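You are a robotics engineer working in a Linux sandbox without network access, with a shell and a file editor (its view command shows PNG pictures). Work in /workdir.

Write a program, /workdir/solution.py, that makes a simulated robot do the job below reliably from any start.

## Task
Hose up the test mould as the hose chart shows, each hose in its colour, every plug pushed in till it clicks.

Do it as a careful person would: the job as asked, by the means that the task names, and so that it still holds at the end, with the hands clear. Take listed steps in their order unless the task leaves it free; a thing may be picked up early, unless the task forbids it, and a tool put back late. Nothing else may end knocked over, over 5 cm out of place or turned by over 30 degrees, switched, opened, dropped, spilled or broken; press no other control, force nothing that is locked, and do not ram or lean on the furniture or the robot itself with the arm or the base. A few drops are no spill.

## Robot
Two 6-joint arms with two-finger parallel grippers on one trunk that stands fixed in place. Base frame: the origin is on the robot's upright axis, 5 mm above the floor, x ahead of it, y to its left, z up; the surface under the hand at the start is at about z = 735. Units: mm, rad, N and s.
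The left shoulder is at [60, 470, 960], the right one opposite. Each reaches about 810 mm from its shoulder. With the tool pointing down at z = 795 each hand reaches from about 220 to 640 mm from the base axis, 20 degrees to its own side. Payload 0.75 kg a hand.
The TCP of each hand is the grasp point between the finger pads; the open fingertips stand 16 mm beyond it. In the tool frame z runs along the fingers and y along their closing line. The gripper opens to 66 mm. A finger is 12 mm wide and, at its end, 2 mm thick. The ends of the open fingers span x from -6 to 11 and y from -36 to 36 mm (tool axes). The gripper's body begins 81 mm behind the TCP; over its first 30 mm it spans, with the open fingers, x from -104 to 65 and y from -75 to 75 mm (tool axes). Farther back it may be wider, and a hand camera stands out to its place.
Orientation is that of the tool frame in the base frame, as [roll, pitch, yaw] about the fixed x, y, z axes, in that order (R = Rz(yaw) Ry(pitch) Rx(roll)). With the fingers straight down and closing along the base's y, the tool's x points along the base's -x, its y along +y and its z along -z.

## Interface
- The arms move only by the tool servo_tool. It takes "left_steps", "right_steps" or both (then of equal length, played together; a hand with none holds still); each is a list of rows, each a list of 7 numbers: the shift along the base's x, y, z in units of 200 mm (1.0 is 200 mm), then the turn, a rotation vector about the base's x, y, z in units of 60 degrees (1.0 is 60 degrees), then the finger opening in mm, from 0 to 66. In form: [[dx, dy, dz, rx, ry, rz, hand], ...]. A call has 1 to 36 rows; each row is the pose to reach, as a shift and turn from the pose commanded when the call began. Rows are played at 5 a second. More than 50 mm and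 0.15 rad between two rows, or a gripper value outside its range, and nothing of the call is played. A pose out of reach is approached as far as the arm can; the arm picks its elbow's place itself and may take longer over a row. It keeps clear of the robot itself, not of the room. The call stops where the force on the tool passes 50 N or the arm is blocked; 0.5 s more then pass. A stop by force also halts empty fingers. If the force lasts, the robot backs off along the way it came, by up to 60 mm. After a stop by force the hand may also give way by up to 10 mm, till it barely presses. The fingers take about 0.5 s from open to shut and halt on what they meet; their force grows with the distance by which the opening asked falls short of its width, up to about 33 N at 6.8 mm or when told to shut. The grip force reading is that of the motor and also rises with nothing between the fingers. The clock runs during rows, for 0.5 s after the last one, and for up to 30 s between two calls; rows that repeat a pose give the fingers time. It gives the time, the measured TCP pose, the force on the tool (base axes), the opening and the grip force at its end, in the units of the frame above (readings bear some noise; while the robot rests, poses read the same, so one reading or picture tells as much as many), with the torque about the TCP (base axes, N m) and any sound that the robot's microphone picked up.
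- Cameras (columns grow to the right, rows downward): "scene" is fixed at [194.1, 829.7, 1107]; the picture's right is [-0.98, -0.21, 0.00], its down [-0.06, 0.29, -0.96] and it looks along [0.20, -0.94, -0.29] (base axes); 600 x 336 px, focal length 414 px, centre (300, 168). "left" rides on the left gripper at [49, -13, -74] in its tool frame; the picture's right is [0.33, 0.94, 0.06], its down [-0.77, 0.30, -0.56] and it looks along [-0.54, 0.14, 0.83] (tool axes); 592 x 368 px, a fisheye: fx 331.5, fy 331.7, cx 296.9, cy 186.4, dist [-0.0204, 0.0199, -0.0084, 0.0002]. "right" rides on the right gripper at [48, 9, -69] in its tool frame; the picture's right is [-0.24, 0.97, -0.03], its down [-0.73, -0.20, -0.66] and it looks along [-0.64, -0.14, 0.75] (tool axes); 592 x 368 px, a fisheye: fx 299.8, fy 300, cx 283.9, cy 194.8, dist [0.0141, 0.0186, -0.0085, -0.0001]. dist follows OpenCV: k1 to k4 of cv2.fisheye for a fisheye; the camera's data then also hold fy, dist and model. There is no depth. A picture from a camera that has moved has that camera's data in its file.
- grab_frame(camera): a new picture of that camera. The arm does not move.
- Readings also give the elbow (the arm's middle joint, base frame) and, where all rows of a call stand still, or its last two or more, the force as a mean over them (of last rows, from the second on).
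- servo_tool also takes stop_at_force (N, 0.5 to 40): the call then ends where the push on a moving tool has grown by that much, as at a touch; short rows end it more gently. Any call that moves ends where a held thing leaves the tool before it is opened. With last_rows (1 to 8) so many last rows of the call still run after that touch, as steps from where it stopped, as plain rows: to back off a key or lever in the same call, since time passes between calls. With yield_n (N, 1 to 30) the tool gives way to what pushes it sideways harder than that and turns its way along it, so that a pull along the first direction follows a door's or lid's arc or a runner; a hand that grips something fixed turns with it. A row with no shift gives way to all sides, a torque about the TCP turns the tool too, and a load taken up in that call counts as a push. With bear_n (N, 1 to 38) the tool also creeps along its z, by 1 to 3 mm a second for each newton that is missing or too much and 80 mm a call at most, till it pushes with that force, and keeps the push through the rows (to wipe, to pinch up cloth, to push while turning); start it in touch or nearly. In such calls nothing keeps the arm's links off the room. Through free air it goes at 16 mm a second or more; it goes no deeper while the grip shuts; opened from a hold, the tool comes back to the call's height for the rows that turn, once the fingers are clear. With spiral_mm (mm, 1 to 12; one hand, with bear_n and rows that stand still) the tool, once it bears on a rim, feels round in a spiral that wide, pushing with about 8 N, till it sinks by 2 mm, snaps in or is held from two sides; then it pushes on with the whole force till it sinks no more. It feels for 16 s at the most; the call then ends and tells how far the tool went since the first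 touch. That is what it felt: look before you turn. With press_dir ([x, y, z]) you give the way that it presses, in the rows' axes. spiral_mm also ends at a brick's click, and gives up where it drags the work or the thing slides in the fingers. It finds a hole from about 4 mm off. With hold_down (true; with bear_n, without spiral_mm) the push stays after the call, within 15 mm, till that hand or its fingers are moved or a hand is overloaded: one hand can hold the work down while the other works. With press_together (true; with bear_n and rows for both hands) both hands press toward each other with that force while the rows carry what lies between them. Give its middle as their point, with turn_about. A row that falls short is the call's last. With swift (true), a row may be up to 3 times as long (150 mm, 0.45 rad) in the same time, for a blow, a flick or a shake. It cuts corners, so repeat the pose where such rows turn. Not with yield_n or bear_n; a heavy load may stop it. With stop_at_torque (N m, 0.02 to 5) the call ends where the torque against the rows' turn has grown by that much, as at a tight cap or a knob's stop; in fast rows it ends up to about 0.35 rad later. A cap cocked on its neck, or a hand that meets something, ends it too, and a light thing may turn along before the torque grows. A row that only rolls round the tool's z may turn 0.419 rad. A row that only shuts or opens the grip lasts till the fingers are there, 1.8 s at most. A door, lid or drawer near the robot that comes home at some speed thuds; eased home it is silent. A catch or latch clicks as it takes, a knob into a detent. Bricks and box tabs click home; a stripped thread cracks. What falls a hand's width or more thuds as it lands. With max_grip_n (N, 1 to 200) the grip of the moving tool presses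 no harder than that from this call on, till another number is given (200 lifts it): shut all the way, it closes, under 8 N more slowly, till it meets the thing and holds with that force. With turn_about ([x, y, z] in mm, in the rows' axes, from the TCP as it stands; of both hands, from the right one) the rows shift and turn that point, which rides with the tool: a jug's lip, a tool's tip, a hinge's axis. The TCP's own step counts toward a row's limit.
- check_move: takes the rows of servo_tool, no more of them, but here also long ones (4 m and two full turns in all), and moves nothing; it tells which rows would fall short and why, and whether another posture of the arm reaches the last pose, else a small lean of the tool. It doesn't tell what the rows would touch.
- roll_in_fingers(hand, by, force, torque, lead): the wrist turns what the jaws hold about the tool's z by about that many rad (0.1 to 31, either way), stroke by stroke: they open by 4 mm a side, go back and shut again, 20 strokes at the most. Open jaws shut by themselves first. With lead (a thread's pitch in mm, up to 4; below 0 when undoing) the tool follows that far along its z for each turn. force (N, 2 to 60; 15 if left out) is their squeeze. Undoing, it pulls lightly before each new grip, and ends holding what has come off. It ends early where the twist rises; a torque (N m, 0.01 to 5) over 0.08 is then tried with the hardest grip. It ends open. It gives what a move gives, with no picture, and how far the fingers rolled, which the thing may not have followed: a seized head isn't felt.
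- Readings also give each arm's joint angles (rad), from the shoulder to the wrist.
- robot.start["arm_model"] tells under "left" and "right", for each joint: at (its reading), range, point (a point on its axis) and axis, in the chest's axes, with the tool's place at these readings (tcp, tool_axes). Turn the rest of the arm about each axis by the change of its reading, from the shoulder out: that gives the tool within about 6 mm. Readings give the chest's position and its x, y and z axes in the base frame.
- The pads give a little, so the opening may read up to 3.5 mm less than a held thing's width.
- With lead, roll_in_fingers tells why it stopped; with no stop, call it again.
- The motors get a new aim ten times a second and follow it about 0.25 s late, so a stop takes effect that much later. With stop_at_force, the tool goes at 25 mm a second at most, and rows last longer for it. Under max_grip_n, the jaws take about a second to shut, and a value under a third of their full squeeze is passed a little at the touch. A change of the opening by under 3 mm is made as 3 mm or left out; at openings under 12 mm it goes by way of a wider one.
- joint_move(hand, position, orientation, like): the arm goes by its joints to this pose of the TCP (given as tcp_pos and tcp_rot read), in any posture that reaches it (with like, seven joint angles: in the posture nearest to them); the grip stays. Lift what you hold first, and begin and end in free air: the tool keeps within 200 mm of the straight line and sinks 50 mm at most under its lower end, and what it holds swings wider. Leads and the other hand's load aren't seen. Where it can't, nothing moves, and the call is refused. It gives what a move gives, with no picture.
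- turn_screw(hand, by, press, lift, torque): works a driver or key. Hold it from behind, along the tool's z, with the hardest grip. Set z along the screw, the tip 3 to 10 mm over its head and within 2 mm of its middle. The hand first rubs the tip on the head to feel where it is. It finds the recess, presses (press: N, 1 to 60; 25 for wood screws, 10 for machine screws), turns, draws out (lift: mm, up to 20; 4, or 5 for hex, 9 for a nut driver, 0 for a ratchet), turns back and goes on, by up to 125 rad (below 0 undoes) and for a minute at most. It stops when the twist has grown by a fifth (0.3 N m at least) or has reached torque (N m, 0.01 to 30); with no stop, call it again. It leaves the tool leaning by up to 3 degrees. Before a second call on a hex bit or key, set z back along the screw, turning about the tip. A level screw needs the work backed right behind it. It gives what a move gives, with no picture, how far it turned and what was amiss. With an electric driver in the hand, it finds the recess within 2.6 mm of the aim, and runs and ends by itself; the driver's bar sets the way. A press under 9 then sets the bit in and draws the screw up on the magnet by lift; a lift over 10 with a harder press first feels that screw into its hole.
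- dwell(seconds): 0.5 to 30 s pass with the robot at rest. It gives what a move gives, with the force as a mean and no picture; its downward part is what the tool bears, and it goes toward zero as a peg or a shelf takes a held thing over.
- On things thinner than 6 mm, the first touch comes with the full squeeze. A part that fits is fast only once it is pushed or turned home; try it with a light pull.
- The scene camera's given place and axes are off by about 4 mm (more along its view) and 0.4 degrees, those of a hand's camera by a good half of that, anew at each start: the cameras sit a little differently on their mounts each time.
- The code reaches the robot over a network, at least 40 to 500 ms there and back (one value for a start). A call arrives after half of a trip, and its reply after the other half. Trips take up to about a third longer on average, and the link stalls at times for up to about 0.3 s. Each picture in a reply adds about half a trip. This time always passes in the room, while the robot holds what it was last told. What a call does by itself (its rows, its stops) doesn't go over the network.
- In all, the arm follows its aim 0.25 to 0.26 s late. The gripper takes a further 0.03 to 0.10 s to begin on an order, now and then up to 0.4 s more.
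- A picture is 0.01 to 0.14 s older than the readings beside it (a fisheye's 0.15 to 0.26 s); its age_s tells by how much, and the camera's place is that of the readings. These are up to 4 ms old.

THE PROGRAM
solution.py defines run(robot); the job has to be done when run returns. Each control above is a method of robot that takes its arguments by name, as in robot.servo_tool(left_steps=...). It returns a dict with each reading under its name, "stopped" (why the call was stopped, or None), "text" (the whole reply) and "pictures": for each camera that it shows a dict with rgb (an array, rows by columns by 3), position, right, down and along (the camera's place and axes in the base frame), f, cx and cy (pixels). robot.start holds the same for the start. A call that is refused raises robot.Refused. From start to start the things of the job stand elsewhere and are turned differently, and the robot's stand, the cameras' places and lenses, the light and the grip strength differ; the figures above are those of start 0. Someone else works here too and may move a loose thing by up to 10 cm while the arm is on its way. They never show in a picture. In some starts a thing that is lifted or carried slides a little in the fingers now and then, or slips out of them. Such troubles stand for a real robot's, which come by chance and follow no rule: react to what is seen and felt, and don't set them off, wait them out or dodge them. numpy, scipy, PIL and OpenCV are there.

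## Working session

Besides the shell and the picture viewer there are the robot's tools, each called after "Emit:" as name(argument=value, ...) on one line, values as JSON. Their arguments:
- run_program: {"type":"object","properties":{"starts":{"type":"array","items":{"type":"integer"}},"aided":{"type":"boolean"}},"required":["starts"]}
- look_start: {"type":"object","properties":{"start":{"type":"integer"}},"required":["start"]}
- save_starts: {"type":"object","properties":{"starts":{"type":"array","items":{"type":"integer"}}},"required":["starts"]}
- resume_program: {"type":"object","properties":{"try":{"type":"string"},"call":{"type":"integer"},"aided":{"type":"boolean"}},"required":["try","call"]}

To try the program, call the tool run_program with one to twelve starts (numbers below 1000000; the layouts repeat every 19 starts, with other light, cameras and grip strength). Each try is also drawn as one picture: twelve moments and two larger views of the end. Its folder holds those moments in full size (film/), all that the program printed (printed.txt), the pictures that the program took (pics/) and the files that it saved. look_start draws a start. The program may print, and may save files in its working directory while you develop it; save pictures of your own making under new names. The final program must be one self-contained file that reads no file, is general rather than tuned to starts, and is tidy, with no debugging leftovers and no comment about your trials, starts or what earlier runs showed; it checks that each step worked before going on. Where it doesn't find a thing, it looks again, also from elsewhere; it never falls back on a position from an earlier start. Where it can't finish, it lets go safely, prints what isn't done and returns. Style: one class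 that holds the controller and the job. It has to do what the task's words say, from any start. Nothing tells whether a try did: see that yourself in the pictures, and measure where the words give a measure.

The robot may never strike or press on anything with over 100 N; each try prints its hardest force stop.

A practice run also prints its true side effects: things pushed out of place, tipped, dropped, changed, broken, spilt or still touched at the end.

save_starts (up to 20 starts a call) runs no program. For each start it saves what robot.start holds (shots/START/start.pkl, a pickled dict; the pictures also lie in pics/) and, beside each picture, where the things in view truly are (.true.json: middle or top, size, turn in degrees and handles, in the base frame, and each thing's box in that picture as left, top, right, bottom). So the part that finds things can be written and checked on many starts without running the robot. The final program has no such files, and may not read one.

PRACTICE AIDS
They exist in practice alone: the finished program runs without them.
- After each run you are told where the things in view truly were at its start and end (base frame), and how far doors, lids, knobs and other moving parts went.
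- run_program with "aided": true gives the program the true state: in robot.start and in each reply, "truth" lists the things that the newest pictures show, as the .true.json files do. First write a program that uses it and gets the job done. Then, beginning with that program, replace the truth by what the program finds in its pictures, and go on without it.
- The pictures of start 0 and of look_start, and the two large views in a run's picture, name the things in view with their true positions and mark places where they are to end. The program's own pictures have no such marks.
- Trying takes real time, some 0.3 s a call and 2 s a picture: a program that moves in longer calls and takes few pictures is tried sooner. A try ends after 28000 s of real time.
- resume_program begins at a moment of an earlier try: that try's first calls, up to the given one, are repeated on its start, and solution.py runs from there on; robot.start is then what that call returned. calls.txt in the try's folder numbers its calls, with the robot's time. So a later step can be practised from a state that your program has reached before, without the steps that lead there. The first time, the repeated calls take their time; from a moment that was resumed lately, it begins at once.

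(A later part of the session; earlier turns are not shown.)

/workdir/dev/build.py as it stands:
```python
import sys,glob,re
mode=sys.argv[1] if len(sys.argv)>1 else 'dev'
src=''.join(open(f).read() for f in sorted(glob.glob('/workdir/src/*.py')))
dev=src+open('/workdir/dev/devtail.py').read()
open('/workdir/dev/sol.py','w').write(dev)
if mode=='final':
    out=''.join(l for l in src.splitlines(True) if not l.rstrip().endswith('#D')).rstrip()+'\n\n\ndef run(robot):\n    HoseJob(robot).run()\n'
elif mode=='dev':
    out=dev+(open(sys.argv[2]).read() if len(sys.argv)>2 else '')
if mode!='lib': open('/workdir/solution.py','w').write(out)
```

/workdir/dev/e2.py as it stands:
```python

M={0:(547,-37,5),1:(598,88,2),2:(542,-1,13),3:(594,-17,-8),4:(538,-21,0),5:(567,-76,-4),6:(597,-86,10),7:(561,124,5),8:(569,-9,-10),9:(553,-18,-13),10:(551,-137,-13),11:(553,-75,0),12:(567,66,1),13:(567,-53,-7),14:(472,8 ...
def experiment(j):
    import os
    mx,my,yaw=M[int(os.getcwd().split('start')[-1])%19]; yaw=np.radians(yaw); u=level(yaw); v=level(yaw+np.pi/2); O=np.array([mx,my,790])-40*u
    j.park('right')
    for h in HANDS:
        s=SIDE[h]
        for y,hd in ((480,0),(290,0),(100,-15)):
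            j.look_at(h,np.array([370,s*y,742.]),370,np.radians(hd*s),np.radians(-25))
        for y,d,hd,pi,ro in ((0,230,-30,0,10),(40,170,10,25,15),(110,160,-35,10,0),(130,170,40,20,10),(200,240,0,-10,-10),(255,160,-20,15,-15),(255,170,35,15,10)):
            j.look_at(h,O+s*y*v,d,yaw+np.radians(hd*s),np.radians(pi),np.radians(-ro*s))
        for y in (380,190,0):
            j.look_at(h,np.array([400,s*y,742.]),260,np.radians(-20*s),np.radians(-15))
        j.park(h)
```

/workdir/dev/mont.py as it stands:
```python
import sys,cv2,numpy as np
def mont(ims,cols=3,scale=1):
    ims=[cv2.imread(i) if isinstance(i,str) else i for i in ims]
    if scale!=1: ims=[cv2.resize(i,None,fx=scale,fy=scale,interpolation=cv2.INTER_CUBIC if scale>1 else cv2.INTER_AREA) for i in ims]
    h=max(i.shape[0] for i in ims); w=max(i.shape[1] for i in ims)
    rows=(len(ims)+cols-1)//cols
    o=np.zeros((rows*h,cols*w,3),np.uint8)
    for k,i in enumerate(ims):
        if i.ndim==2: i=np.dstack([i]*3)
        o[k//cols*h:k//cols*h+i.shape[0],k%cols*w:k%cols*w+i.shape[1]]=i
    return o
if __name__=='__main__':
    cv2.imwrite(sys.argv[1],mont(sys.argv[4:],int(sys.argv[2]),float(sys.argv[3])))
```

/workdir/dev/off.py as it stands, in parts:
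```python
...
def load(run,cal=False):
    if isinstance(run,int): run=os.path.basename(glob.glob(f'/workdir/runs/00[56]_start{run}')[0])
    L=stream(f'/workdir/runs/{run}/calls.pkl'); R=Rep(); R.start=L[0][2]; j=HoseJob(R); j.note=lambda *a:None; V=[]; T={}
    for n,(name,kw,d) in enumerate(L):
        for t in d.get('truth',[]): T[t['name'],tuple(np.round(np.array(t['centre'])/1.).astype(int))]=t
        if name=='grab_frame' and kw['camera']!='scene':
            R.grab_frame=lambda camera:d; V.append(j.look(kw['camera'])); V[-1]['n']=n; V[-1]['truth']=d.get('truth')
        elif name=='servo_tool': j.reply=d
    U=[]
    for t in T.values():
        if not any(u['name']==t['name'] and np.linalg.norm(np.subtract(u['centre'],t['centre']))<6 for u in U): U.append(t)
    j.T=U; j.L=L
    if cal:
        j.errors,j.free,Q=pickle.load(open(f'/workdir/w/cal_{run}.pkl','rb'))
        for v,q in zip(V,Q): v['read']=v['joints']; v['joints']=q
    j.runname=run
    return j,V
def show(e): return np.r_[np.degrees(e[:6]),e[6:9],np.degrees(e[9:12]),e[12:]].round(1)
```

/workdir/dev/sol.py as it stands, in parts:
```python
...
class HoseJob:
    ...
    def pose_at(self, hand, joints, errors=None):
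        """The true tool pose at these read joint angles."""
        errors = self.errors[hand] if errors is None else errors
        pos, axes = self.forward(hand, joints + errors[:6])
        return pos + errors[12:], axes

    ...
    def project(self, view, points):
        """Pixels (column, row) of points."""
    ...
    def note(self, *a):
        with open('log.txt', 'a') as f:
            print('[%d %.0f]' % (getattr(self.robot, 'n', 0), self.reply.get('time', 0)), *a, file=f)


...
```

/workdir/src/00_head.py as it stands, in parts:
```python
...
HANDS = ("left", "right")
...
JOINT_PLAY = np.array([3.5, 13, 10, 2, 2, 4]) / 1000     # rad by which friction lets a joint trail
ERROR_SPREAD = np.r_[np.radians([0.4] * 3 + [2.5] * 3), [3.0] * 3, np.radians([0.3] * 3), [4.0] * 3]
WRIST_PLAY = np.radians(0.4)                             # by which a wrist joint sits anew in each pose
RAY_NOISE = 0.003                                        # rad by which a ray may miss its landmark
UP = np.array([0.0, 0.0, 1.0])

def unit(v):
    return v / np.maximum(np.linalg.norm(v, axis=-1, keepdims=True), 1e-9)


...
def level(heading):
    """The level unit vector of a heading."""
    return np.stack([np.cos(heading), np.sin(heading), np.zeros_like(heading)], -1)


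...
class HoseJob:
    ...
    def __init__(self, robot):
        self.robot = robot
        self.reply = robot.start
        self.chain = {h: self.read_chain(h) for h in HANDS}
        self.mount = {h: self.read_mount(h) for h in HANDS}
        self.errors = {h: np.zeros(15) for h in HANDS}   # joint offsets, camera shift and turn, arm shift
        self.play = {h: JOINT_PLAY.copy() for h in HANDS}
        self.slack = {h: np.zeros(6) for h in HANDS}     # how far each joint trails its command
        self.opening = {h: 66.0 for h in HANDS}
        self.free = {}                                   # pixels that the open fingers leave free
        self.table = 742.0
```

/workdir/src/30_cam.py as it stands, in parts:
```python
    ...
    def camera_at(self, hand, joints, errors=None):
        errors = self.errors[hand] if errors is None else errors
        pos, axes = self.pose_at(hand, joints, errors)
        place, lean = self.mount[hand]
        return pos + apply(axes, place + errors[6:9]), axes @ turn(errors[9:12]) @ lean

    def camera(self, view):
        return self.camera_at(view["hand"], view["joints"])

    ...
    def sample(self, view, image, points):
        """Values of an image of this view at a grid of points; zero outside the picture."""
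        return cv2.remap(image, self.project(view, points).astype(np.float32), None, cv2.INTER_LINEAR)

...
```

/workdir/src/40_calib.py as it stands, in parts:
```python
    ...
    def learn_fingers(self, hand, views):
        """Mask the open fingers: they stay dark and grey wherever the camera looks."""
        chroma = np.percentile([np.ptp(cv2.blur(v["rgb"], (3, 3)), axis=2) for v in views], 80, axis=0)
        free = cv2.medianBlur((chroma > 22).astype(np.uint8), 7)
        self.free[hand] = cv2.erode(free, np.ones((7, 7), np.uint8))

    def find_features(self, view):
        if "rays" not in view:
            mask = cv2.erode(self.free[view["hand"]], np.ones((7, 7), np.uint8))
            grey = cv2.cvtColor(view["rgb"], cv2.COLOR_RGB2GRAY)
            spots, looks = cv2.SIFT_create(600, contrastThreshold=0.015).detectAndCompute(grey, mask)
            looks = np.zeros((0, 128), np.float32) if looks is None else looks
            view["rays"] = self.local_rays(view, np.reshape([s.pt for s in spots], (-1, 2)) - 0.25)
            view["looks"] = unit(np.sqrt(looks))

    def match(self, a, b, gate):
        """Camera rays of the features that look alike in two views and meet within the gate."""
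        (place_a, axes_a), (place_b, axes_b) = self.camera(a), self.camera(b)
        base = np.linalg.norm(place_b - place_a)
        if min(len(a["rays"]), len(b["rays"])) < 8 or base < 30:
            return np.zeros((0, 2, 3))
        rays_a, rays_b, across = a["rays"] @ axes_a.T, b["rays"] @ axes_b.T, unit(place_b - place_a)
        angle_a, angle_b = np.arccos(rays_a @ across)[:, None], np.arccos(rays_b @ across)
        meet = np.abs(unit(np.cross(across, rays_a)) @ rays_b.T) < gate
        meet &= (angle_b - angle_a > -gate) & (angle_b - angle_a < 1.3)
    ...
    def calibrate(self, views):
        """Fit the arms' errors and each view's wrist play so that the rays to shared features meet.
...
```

```bash
cd /workdir && python3 - <<'EOF'
import sys; sys.path.insert(0,'dev'); from ed import sub
sub('src/40_calib.py','''        self.free[hand] = cv2.erode(free, np.ones((7, 7), np.uint8))
''','''        self.free[hand] = cv2.erode(free, np.ones((7, 7), np.uint8))

    def learn_seat(self, hand, views):
        """Tell from the corners of the open fingertips how far the camera sits off its stated place."""
        view = views[0]
        green = np.percentile([v["rgb"] @ [-0.5, 1, 0] for v in views], 85, axis=0).astype(np.float32)
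        (pos, axes), place = self.pose_at(hand, view["joints"]), self.camera(view)[0]
        x, y = np.mgrid[-8:26:0.1, 20:48:0.1]
        rays, corners = [], []
        for side in (-1, 1):
            grid = pos + np.dstack([x, side * y, np.full_like(x, FINGER_CORNER[2])]) @ axes.T
            seen = self.sample(view, green, grid)
            corner = np.argmax(np.where(seen < np.percentile(seen, [10, 70]) @ [0.65, 0.35], x - 0.6 * y, -99))
            rays.append(unit(grid.reshape(-1, 3)[corner] - place))
            corners.append(pos + axes @ (FINGER_CORNER * [1, side, 1]) - place)
        fit = least_squares(lambda shift: (unit(corners - axes @ shift) - rays).ravel(), np.zeros(3))
        self.note('seat', hand, fit.x, np.abs(fit.fun).max())  #D
        if np.abs(fit.fun).max() < 0.006:
            self.seat[hand] += fit.x
''')
sub('src/00_head.py',"[3.0] * 3","[0.8] * 3")
sub('src/00_head.py',"UP = np.array","FINGER_CORNER = np.array([7.6, 34.0, 17.6])              # of an open fingertip, in the tool frame\nUP = np.array")
sub('src/00_head.py',"        self.errors = {","        self.seat = {h: np.zeros(3) for h in HANDS}      # how far the camera sits off its stated place\n        self.errors = {")
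sub('src/30_cam.py',"place + errors[6:9]","place + self.seat[hand] + errors[6:9]")
sub('dev/off.py',"j.errors,j.free,Q=","j.errors,j.free,j.seat,Q=")
EOF
cat > dev/t1.py <<'EOF'
from off import *
for s in map(int,sys.argv[1:]):
    j,V=load(s); t=time.time()
    for h in HANDS: W=[v for v in V if v['hand']==h]; j.learn_fingers(h,W); j.learn_seat(h,W)
    n=j.calibrate(V); c=j.cal; E=pickle.load(open(f'w/calT_{j.runname}.pkl','rb'))[0]
    print(s,'%.1fs'%(time.time()-t),np.sort(n)[[0,13]],'med %.2f'%np.median(c['miss']),*[(show(j.errors[h]-E[h])[:9]+np.r_[[0]*6,j.seat[h]]).round(1) for h in HANDS])
    pickle.dump((j.errors,j.free,j.seat,[v['joints'] for v in V]),open(f'w/cal_{j.runname}.pkl','wb'))
EOF
python3 dev/build.py lib; (python3 dev/t1.py 0 1 2 3 4 5 6 7 8 9 > w/c1.txt & python3 dev/t1.py 10 11 12 13 14 15 16 17 18 > w/c2.txt; wait; cat w/c1.txt w/c2.txt)
```

```text
0 7.4s [ 40 227] med 0.52 [-0.2  0.3 -0.6 -0.2 -0.1 -0.6  0.4 -0.2  1.4] [-0.3  0.6  0.  -0.1 -0.1  0.3  0.2  0.2 -0.5]
1 7.0s [ 21 167] med 0.62 [ 0.  -0.2  0.2  0.  -0.1 -0.1  0.5 -0.5 -0.3] [ 0.1 -0.3  0.2 -0.4 -0.1  0.2  0.4 -0.6 -0.3]
2 7.6s [ 37 261] med 0.49 [ 0.1 -0.2  0.3  0.  -0.4  0.1  0.2 -0.3  0.2] [ 0.   0.2  0.1 -0.1  0.1  0.2 -0.1  0.3  0.2]
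3 6.7s [ 20 181] med 0.47 [-0.1  0.  -0.1  0.2  0.3 -0.2  0.5 -0.4 -0.4] [ 0.   0.   0.  -0.2 -0.2  0.  -0.4  0.1  0. ]
4 6.9s [ 39 257] med 0.48 [-0.1  0.3 -0.5  0.2  0.5 -0.1  0.4 -0.6 -0.4] [ 0.  -0.4  0.1 -0.1 -0.2 -0.1 -0.1 -0.4  0.8]
5 7.2s [ 29 295] med 0.37 [ 0.1  0.   0.  -0.3 -0.2  0.3 -0.6 -0.2  1.3] [ 0.   0.2 -0.1 -0.2 -0.3  0.  -0.9 -0.5 -0. ]
6 6.5s [ 26 179] med 0.45 [ 0.1  0.   0.1  0.1  0.  -0.2 -0.2  0.  -0.3] [ 0.4  0.4  0.3 -0.4 -0.5  0.5  6.5 -7.7 -4.6]
7 7.6s [ 31 264] med 0.42 [ 0.1 -0.3 -0.3 -0.1  0.2  0.  -0.7  0.5 -0.5] [ 0.1 -0.1 -0.2  0.  -0.1  0.2 -1.   0.8  1.5]
8 6.0s [ 15 197] med 0.42 [-0.1 -0.1 -0.1 -0.1  0.1 -0.1  0.2  0.1  0.2] [-0.1  0.   0.3  0.2 -0.2  0.1 -0.1  0.7 -0.4]
9 6.5s [ 22 195] med 0.48 [ 0.3 -0.1  0.4 -0.1 -1.2  0.1  1.4 -0.4 -0.1] [ 0.1  0.4  0.1  0.  -0.1  0.1  0.2  0.1 -0.8]
10 7.0s [ 23 214] med 0.47 [ 0.1  0.  -0.1  0.  -0.2  0.1 -0.3 -0.5  0.3] [ 0.1 -0.1 -0.2  0.1  0.   0.   0.3  0.7  0. ]
11 6.9s [ 28 229] med 0.44 [-0.2 -0.2 -0.1 -0.1  0.  -0.3 -0.6  0.7 -0. ] [-0.3  0.  -0.4  0.1  0.3 -0.1 -0.   0.  -1.9]
12 7.1s [ 48 274] med 0.40 [ 0.   0.1  0.2  0.  -0.1 -0.1  0.7 -0.1 -1. ] [-0.1 -0.4  0.6  0.  -0.1  0.1  0.1  0.4 -0.2]
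13 6.2s [ 31 203] med 0.41 [ 0.1 -0.1 -0.5 -0.2  0.6  0.1 -0.1  0.9 -1.1] [ 0.1 -0.2 -0.4 -0.1  0.5  0.3 -0.8  0.3 -0.6]
14 7.3s [ 41 304] med 0.46 [ 0.   0.4 -0.1 -0.1 -0.4  0.1 -0.2 -0.2 -0.2] [-0.1 -0.2  0.   0.1 -0.1 -0.1 -0.3  0.3  0.5]
15 5.8s [ 36 148] med 0.46 [ 0.1 -0.5  0.3 -0.2 -0.3 -0.3  0.8 -0.7  2.1] [ 0.   0.4  0.1  0.  -0.1  0.1  0.   0.1 -1.2]
16 7.6s [ 45 296] med 0.41 [ 0.1  0.1  0.4  0.  -0.5 -0.1  0.3 -0.2  0.4] [ 0.1 -0.1  0.1 -0.1 -0.2  0.1  0.2  0.1 -0.1]
17 7.4s [ 38 185] med 0.47 [ 0.1  0.3  0.2 -0.1 -0.2  0.1  0.2 -0.6 -1.2] [ 0.2 -0.2  0.1  0.1 -0.2  0.4 -0.5 -0.5  2.1]
18 6.7s [ 31 202] med 0.48 [ 0.1 -0.5 -0.3 -0.1  0.  -0.1  0.3 -0.1  0. ] [ 0.   0.5 -0.3 -0.3  0.   0.3  0.7  0.5  0.1]
```

```bash
cd /workdir && cat > dev/t7.py <<'EOF'
from off import *
ims=[]
for s in map(int,sys.argv[1:]):
    j,V=load(s,True); z=np.median([t['centre'][2] for t in j.T if 'plug' in t['name']])
    x,y=np.mgrid[760:60:-1.5,640:-640:-1.5]; G=np.dstack([x,y,z-2+0*x]); A=[]; W=[]
    for v in V:
        p=j.camera(v)[0]; d=np.linalg.norm(G-p,axis=2); ok=j.sample(v,j.free[v['hand']],G)>0
        A.append(j.sample(v,v['rgb'],G)); W.append(ok*(((p[2]-z)/d)**2/d*200)**4)
    A=np.array(A,np.float32); W=np.array(W,np.float32)[...,None]; im=((A*W).sum(0)/(W.sum(0)+1e-12)).astype(np.uint8)[...,::-1]
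    ims.append(im)
cv2.imwrite('w/a.png',mont(ims,2))
EOF
python3 dev/t7.py 1 3 7 10 13 17
```

```text
(no output)
```

View /workdir/w/a.png

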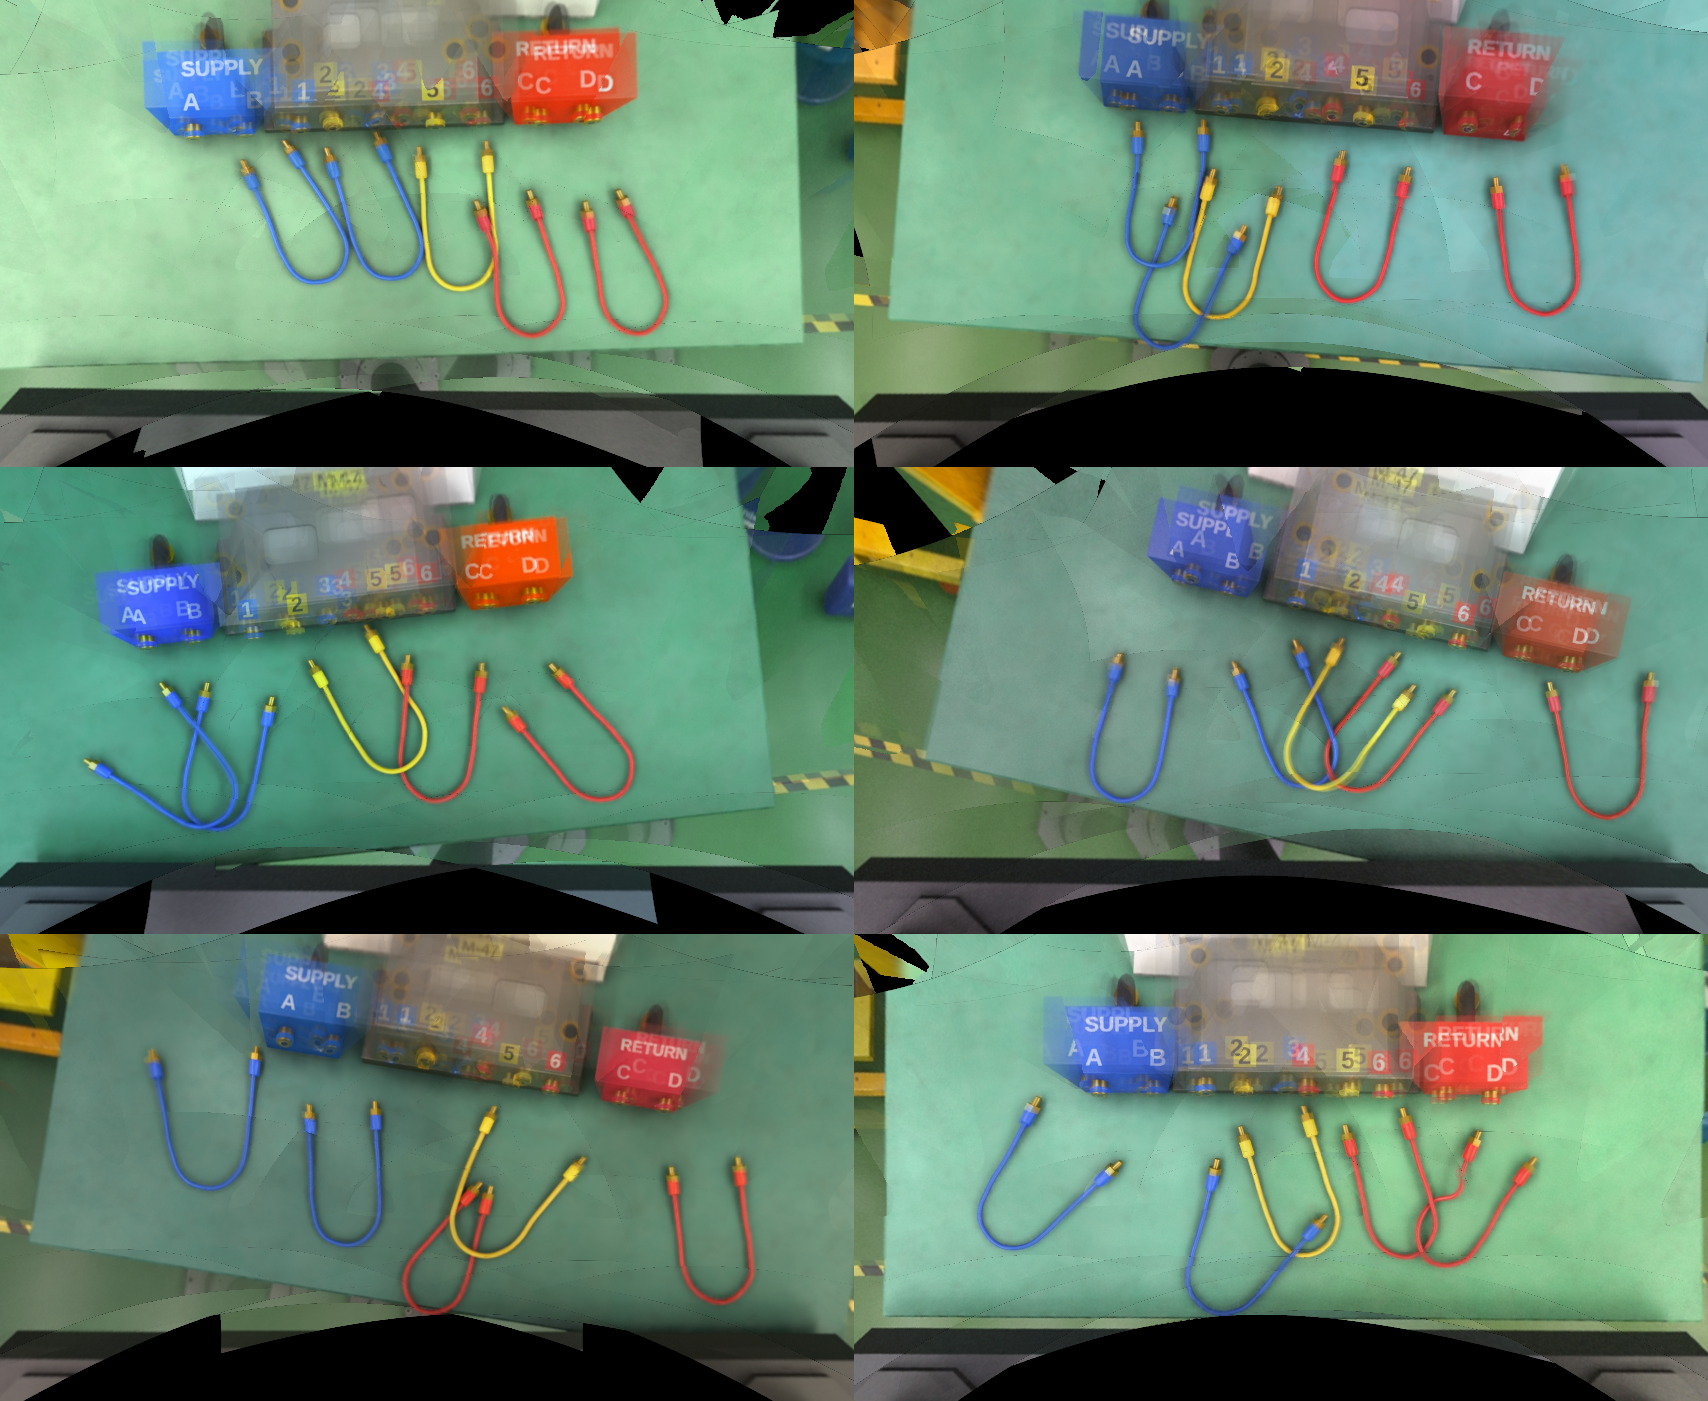

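```bash
cd /workdir && cat > dev/t8.py <<'EOF'
from off import *
exec(open('dev/e2.py').readline() or '') ; exec([l for l in open('dev/e2.py') if l.startswith('M=')][0])
ims=[]
for s in map(int,sys.argv[1:]):
    j,V=load(s,True); mx,my,yaw=M[s]; yaw=np.radians(yaw); u=level(yaw); w=level(yaw+np.pi/2); O=np.array([mx,my,790])-40*u; t=time.time()
    d,z,a=np.mgrid[-30:31:2.,30:-31:-1.,330:-331:-1.]; G=O+d[...,None]*u+z[...,None]*UP+a[...,None]*w
    r=np.hypot(*np.mgrid[-8:9,-8:9]); T=np.clip(r-3.5,0,1).astype(np.float32)
    S=0; N=0
    for v in V:
        p=j.camera(v)[0]; px=j.project(v,G.reshape(-1,661,3)).astype(np.float32)
        dd=np.linalg.norm(G[15,30]-p,axis=1); wt=((G[15,30]-p)@u/dd/dd*250).clip(0,1.2)**2
        if wt.max()<.15: continue
        im=cv2.remap(v['rgb'][...,0].astype(np.float32),px,None,1); ok=cv2.erode(cv2.remap(j.free[v['hand']],px,None,0),np.ones((9,9)))
        c=np.pad(cv2.matchTemplate(im,T,cv2.TM_CCOEFF_NORMED),8); S=S+c*ok*wt; N=N+ok*wt
    S=(S/(N+.5)).reshape(d.shape); pk=np.argwhere((S==ndimage.maximum_filter(S,(31,25,25)))&(S>.15)); pk=pk[np.argsort(-S[tuple(pk.T)])][:14]
    print(s,time.time()-t); print(S[tuple(pk.T)]); pk=pk[:10]; pk=pk[np.argsort(pk[:,2])]; print(np.array([q[tuple(pk.T)] for q in (d,z,a)]))
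    for X in G[tuple(pk.T)]:
        zz,aa=np.mgrid[18:-18:-.4,18:-18:-.4]; g=X+zz[...,None]*UP+aa[...,None]*w
        C=sorted([v for v in V if j.sample(v,j.free[v['hand']],g[20:-20,20:-20]).all()],key=lambda v:-(X-j.camera(v)[0])@u/np.linalg.norm(X-j.camera(v)[0])**2)
        ims.append(np.hstack([j.sample(v,v['rgb'],g)[...,::-1] for v in (C+V)[:2]]))
cv2.imwrite('w/a.png',mont(ims,10))
EOF
python3 dev/t8.py 0 1 3 7 10 13 16
```

```text
0 3.0176520347595215
[0.63 0.61 0.61 0.57 0.57 0.53 0.51 0.51 0.48 0.47 0.43 0.4  0.39 0.33]
[[  20.   16.   10.    6.    2.   -2.   -4.   -8.  -14.  -18.]
 [ -13.  -13.  -12.  -11.   -9.   -8.  -10.   -8.   -9.   -8.]
 [ 306.  246.  152.  100.   47.   -5.  -58. -110. -204. -263.]]
1 2.844282627105713
[0.69 0.66 0.65 0.65 0.64 0.6  0.56 0.51 0.5  0.45 0.39 0.38 0.37 0.37]
[[  -6.   -6.   -6.   -6.   -6.   -6.   -6.   -6.   -6.   -6.]
 [   9.    8.    8.    7.    7.    7.    7.    7.    6.    7.]
 [ 262.  204.  109.   56.    4.  -49. -102. -155. -250. -310.]]
3 2.4945409297943115
[0.71 0.71 0.7  0.68 0.61 0.6  0.57 0.57 0.56 0.43 0.42 0.42 0.41 0.4 ]
[[  -6.   -2.    4.    6.   10.   12.   16.   18.   24.   26.]
 [  11.   10.    9.   10.    9.   10.    9.   10.    9.   10.]
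 [ 248.  189.   96.   43.  -10.  -62. -115. -167. -261. -320.]]
7 2.4469857215881348
[0.62 0.56 0.55 0.54 0.53 0.53 0.5  0.48 0.39 0.38 0.37 0.36 0.36 0.34]
[[ -14.  -14.  -10.  -10.  -10.   -8.   -6.   -6.   -4.   -2.]
 [ -11.   -8.  -11.   -9.   -6.   -8.   -9.   -7.   -7.   -8.]
 [ 292.  234.  135.   84.   34.  -17.  -67. -118. -218. -276.]]
10 2.5929200649261475
[0.66 0.65 0.64 0.62 0.57 0.55 0.53 0.51 0.48 0.43 0.4  0.36 0.36 0.36]
[[  12.   -2.   -2.   -2.   -2.   -2.   -2.   -2.   -2.    0.]
 [ -27.    3.    3.    2.    3.    3.    3.    3.    4.   -1.]
 [ 274.  216.  116.   66.   15.  -36.  -86. -137. -237. -295.]]
13 2.5467777252197266
[0.66 0.62 0.62 0.61 0.56 0.5  0.5  0.45 0.43 0.42 0.39 0.38 0.38 0.38]
[[  14.   14.   10.    8.    6.    4.    2.    0.   -4.   -6.]
 [   4.    2.    1.    1.    1.    1.    2.    2.    2.    2.]
 [ 267.  214.  107.   58.   10.  -38.  -86. -134. -242. -296.]]
16 2.6456990242004395
[0.65 0.6  0.59 0.57 0.54 0.52 0.52 0.51 0.51 0.48 0.4  0.39 0.38 0.36]
[[  -2.   -2.    2.    2.    4.    6.    6.    8.   10.   12.]
 [  -8.   -5.   -7.   -6.   -6.   -7.   -5.   -6.   -5.   -6.]
 [ 267.  210.  109.   58.    8.  -42.  -91. -141. -243. -299.]]
```

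View /workdir/w/a.png

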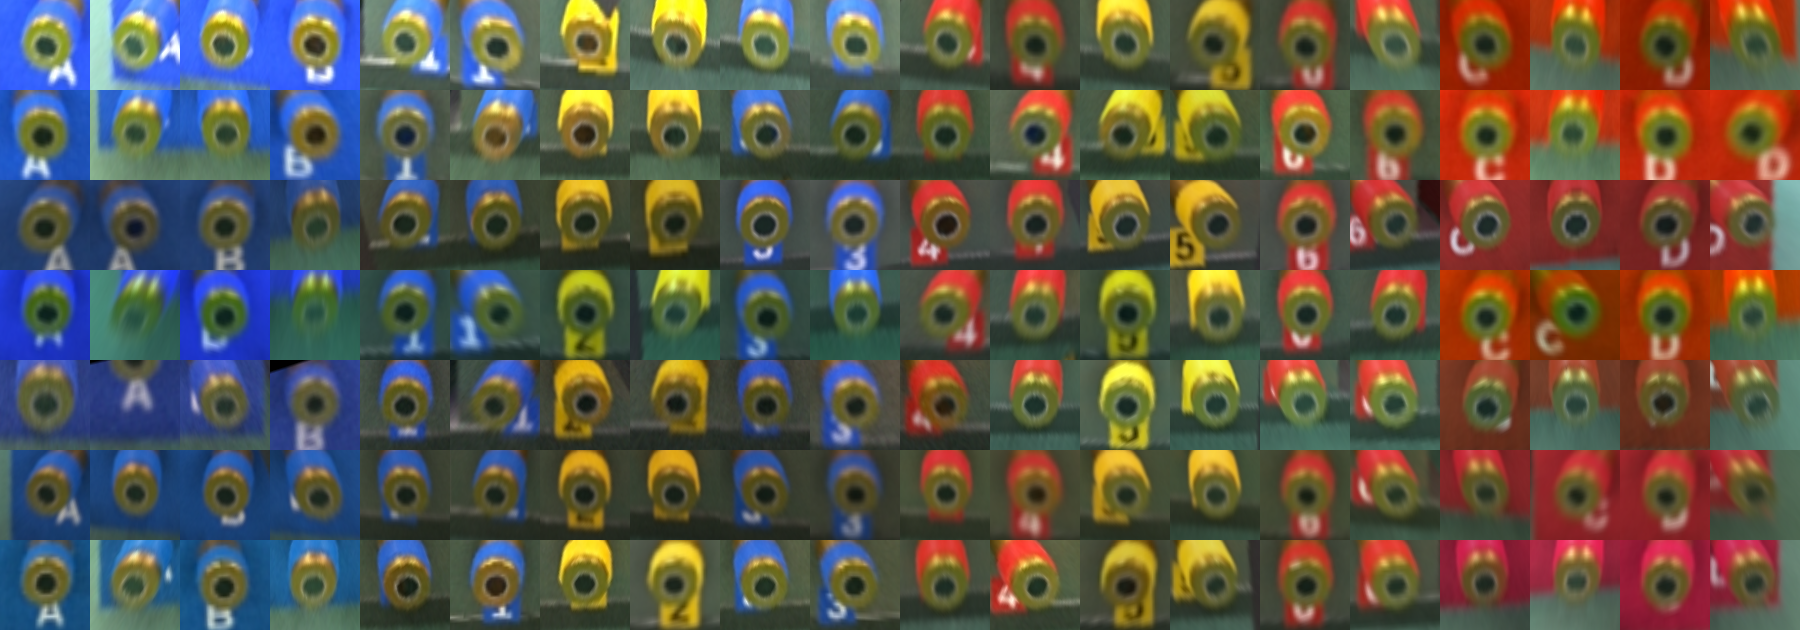

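```bash
cd /workdir && cat > dev/t9.py <<'EOF'
from off import *
ims=[]
for s in range(19):
    j,V=load(s,True); P=np.array([t['centre'] for t in j.T if 'plug' in t['name']]); z=np.median(P[:,2])
    for h in HANDS:
        px=[]
        for v in V:
            if v['hand']!=h: continue
            for t in j.T:
                if 'plug' not in t['name']: continue
                hd=np.radians(t['yaw']+90); a,b=np.mgrid[-60:25:1.,-25:25:1.]; G=t['centre']+a[...,None]*level(hd)+b[...,None]*level(hd+np.pi/2)
                px.append(j.sample(v,v['rgb'],G)[j.sample(v,j.free[h],G)>0])
        hsv=cv2.cvtColor(np.vstack(px)[None].astype(np.float32)/255,cv2.COLOR_RGB2HSV)[0]
        H=np.histogram2d(1-hsv[:,1],(hsv[:,0]+40)%360,(100,300),((0,1),(0,300)))[0]; im=cv2.applyColorMap((np.log1p(H)*50).clip(0,255).astype(np.uint8),cv2.COLORMAP_INFERNO)
        for x in (0,30,60,120,180,210,240): im[::3,x+40]=255
        im[50,::3]=255; im[0]=im[:,0]=128
        cv2.putText(im,'%d%s'%(s,h[0]),(130,12),0,.4,(255,255,255)); ims.append(im)
cv2.imwrite('w/a.png',mont(ims,6))
EOF
python3 dev/t9.py
```

```text
(no output)
```

View /workdir/w/a.png

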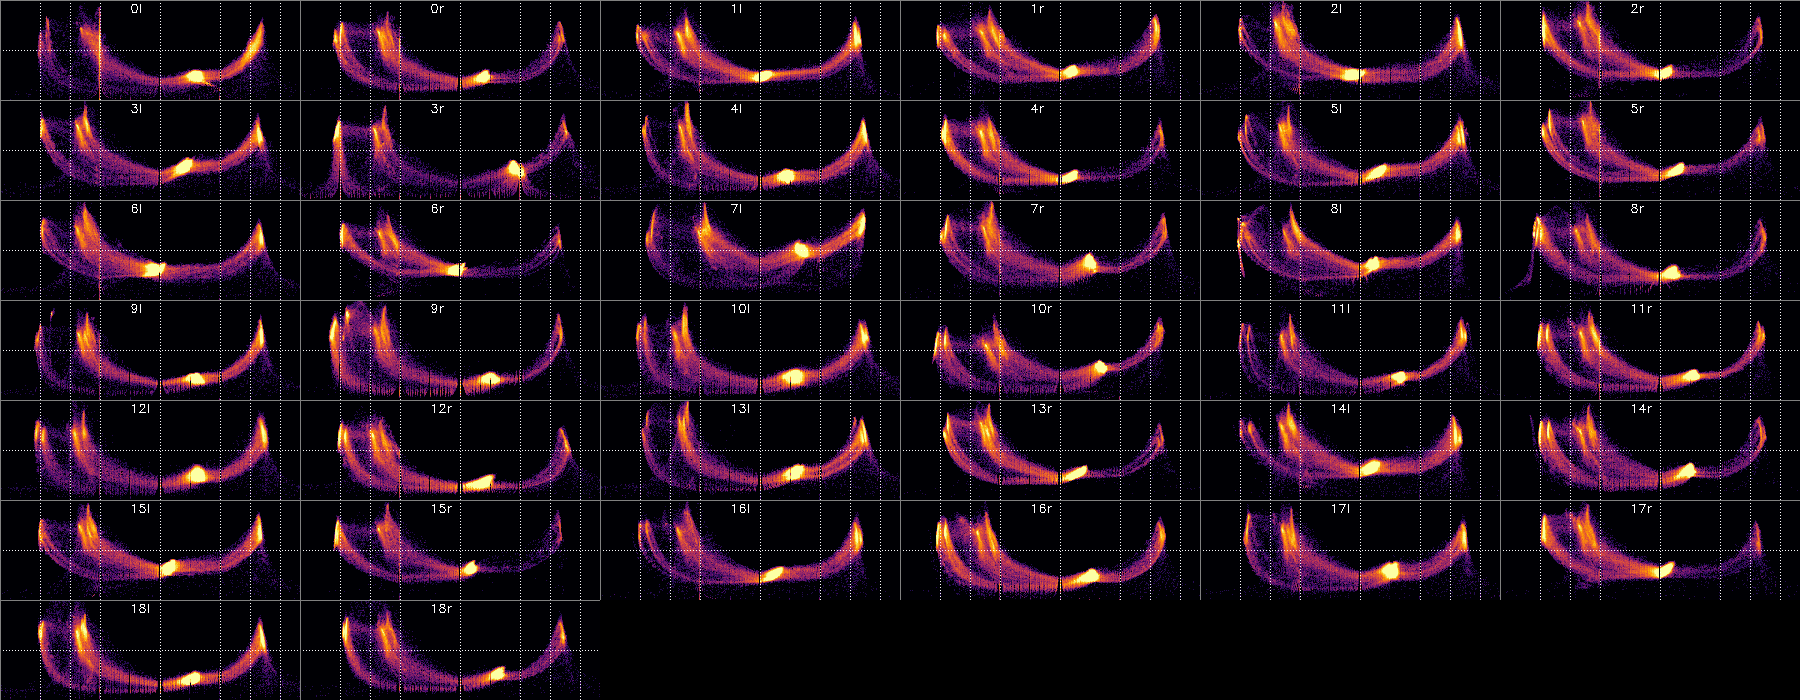

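```bash
cd /workdir && python3 - <<'EOF'
s=open('dev/t9.py').read()
s=s.replace("np.vstack(px)[None].astype(np.float32)/255","(np.vstack(px)/np.median(np.vstack([unit(v['rgb'][j.free[h]>0][::50]+1.) for v in V if v['hand']==h][:3]),axis=0))[None].astype(np.float32)/255").replace("(hsv[:,0]+40)%360,(100,300),((0,1),(0,300))","np.where((hsv[:,0]+20)%360<100,(hsv[:,0]+20)%360,hsv[:,0]-100),(100,300),((0,1),(0,150))").replace("(0,30,60,120,180,210,240)","(0,20,40,60,80,220)")
open('dev/t9.py','w').write(s)
EOF
python3 dev/t9.py
```

```text
(no output)
```

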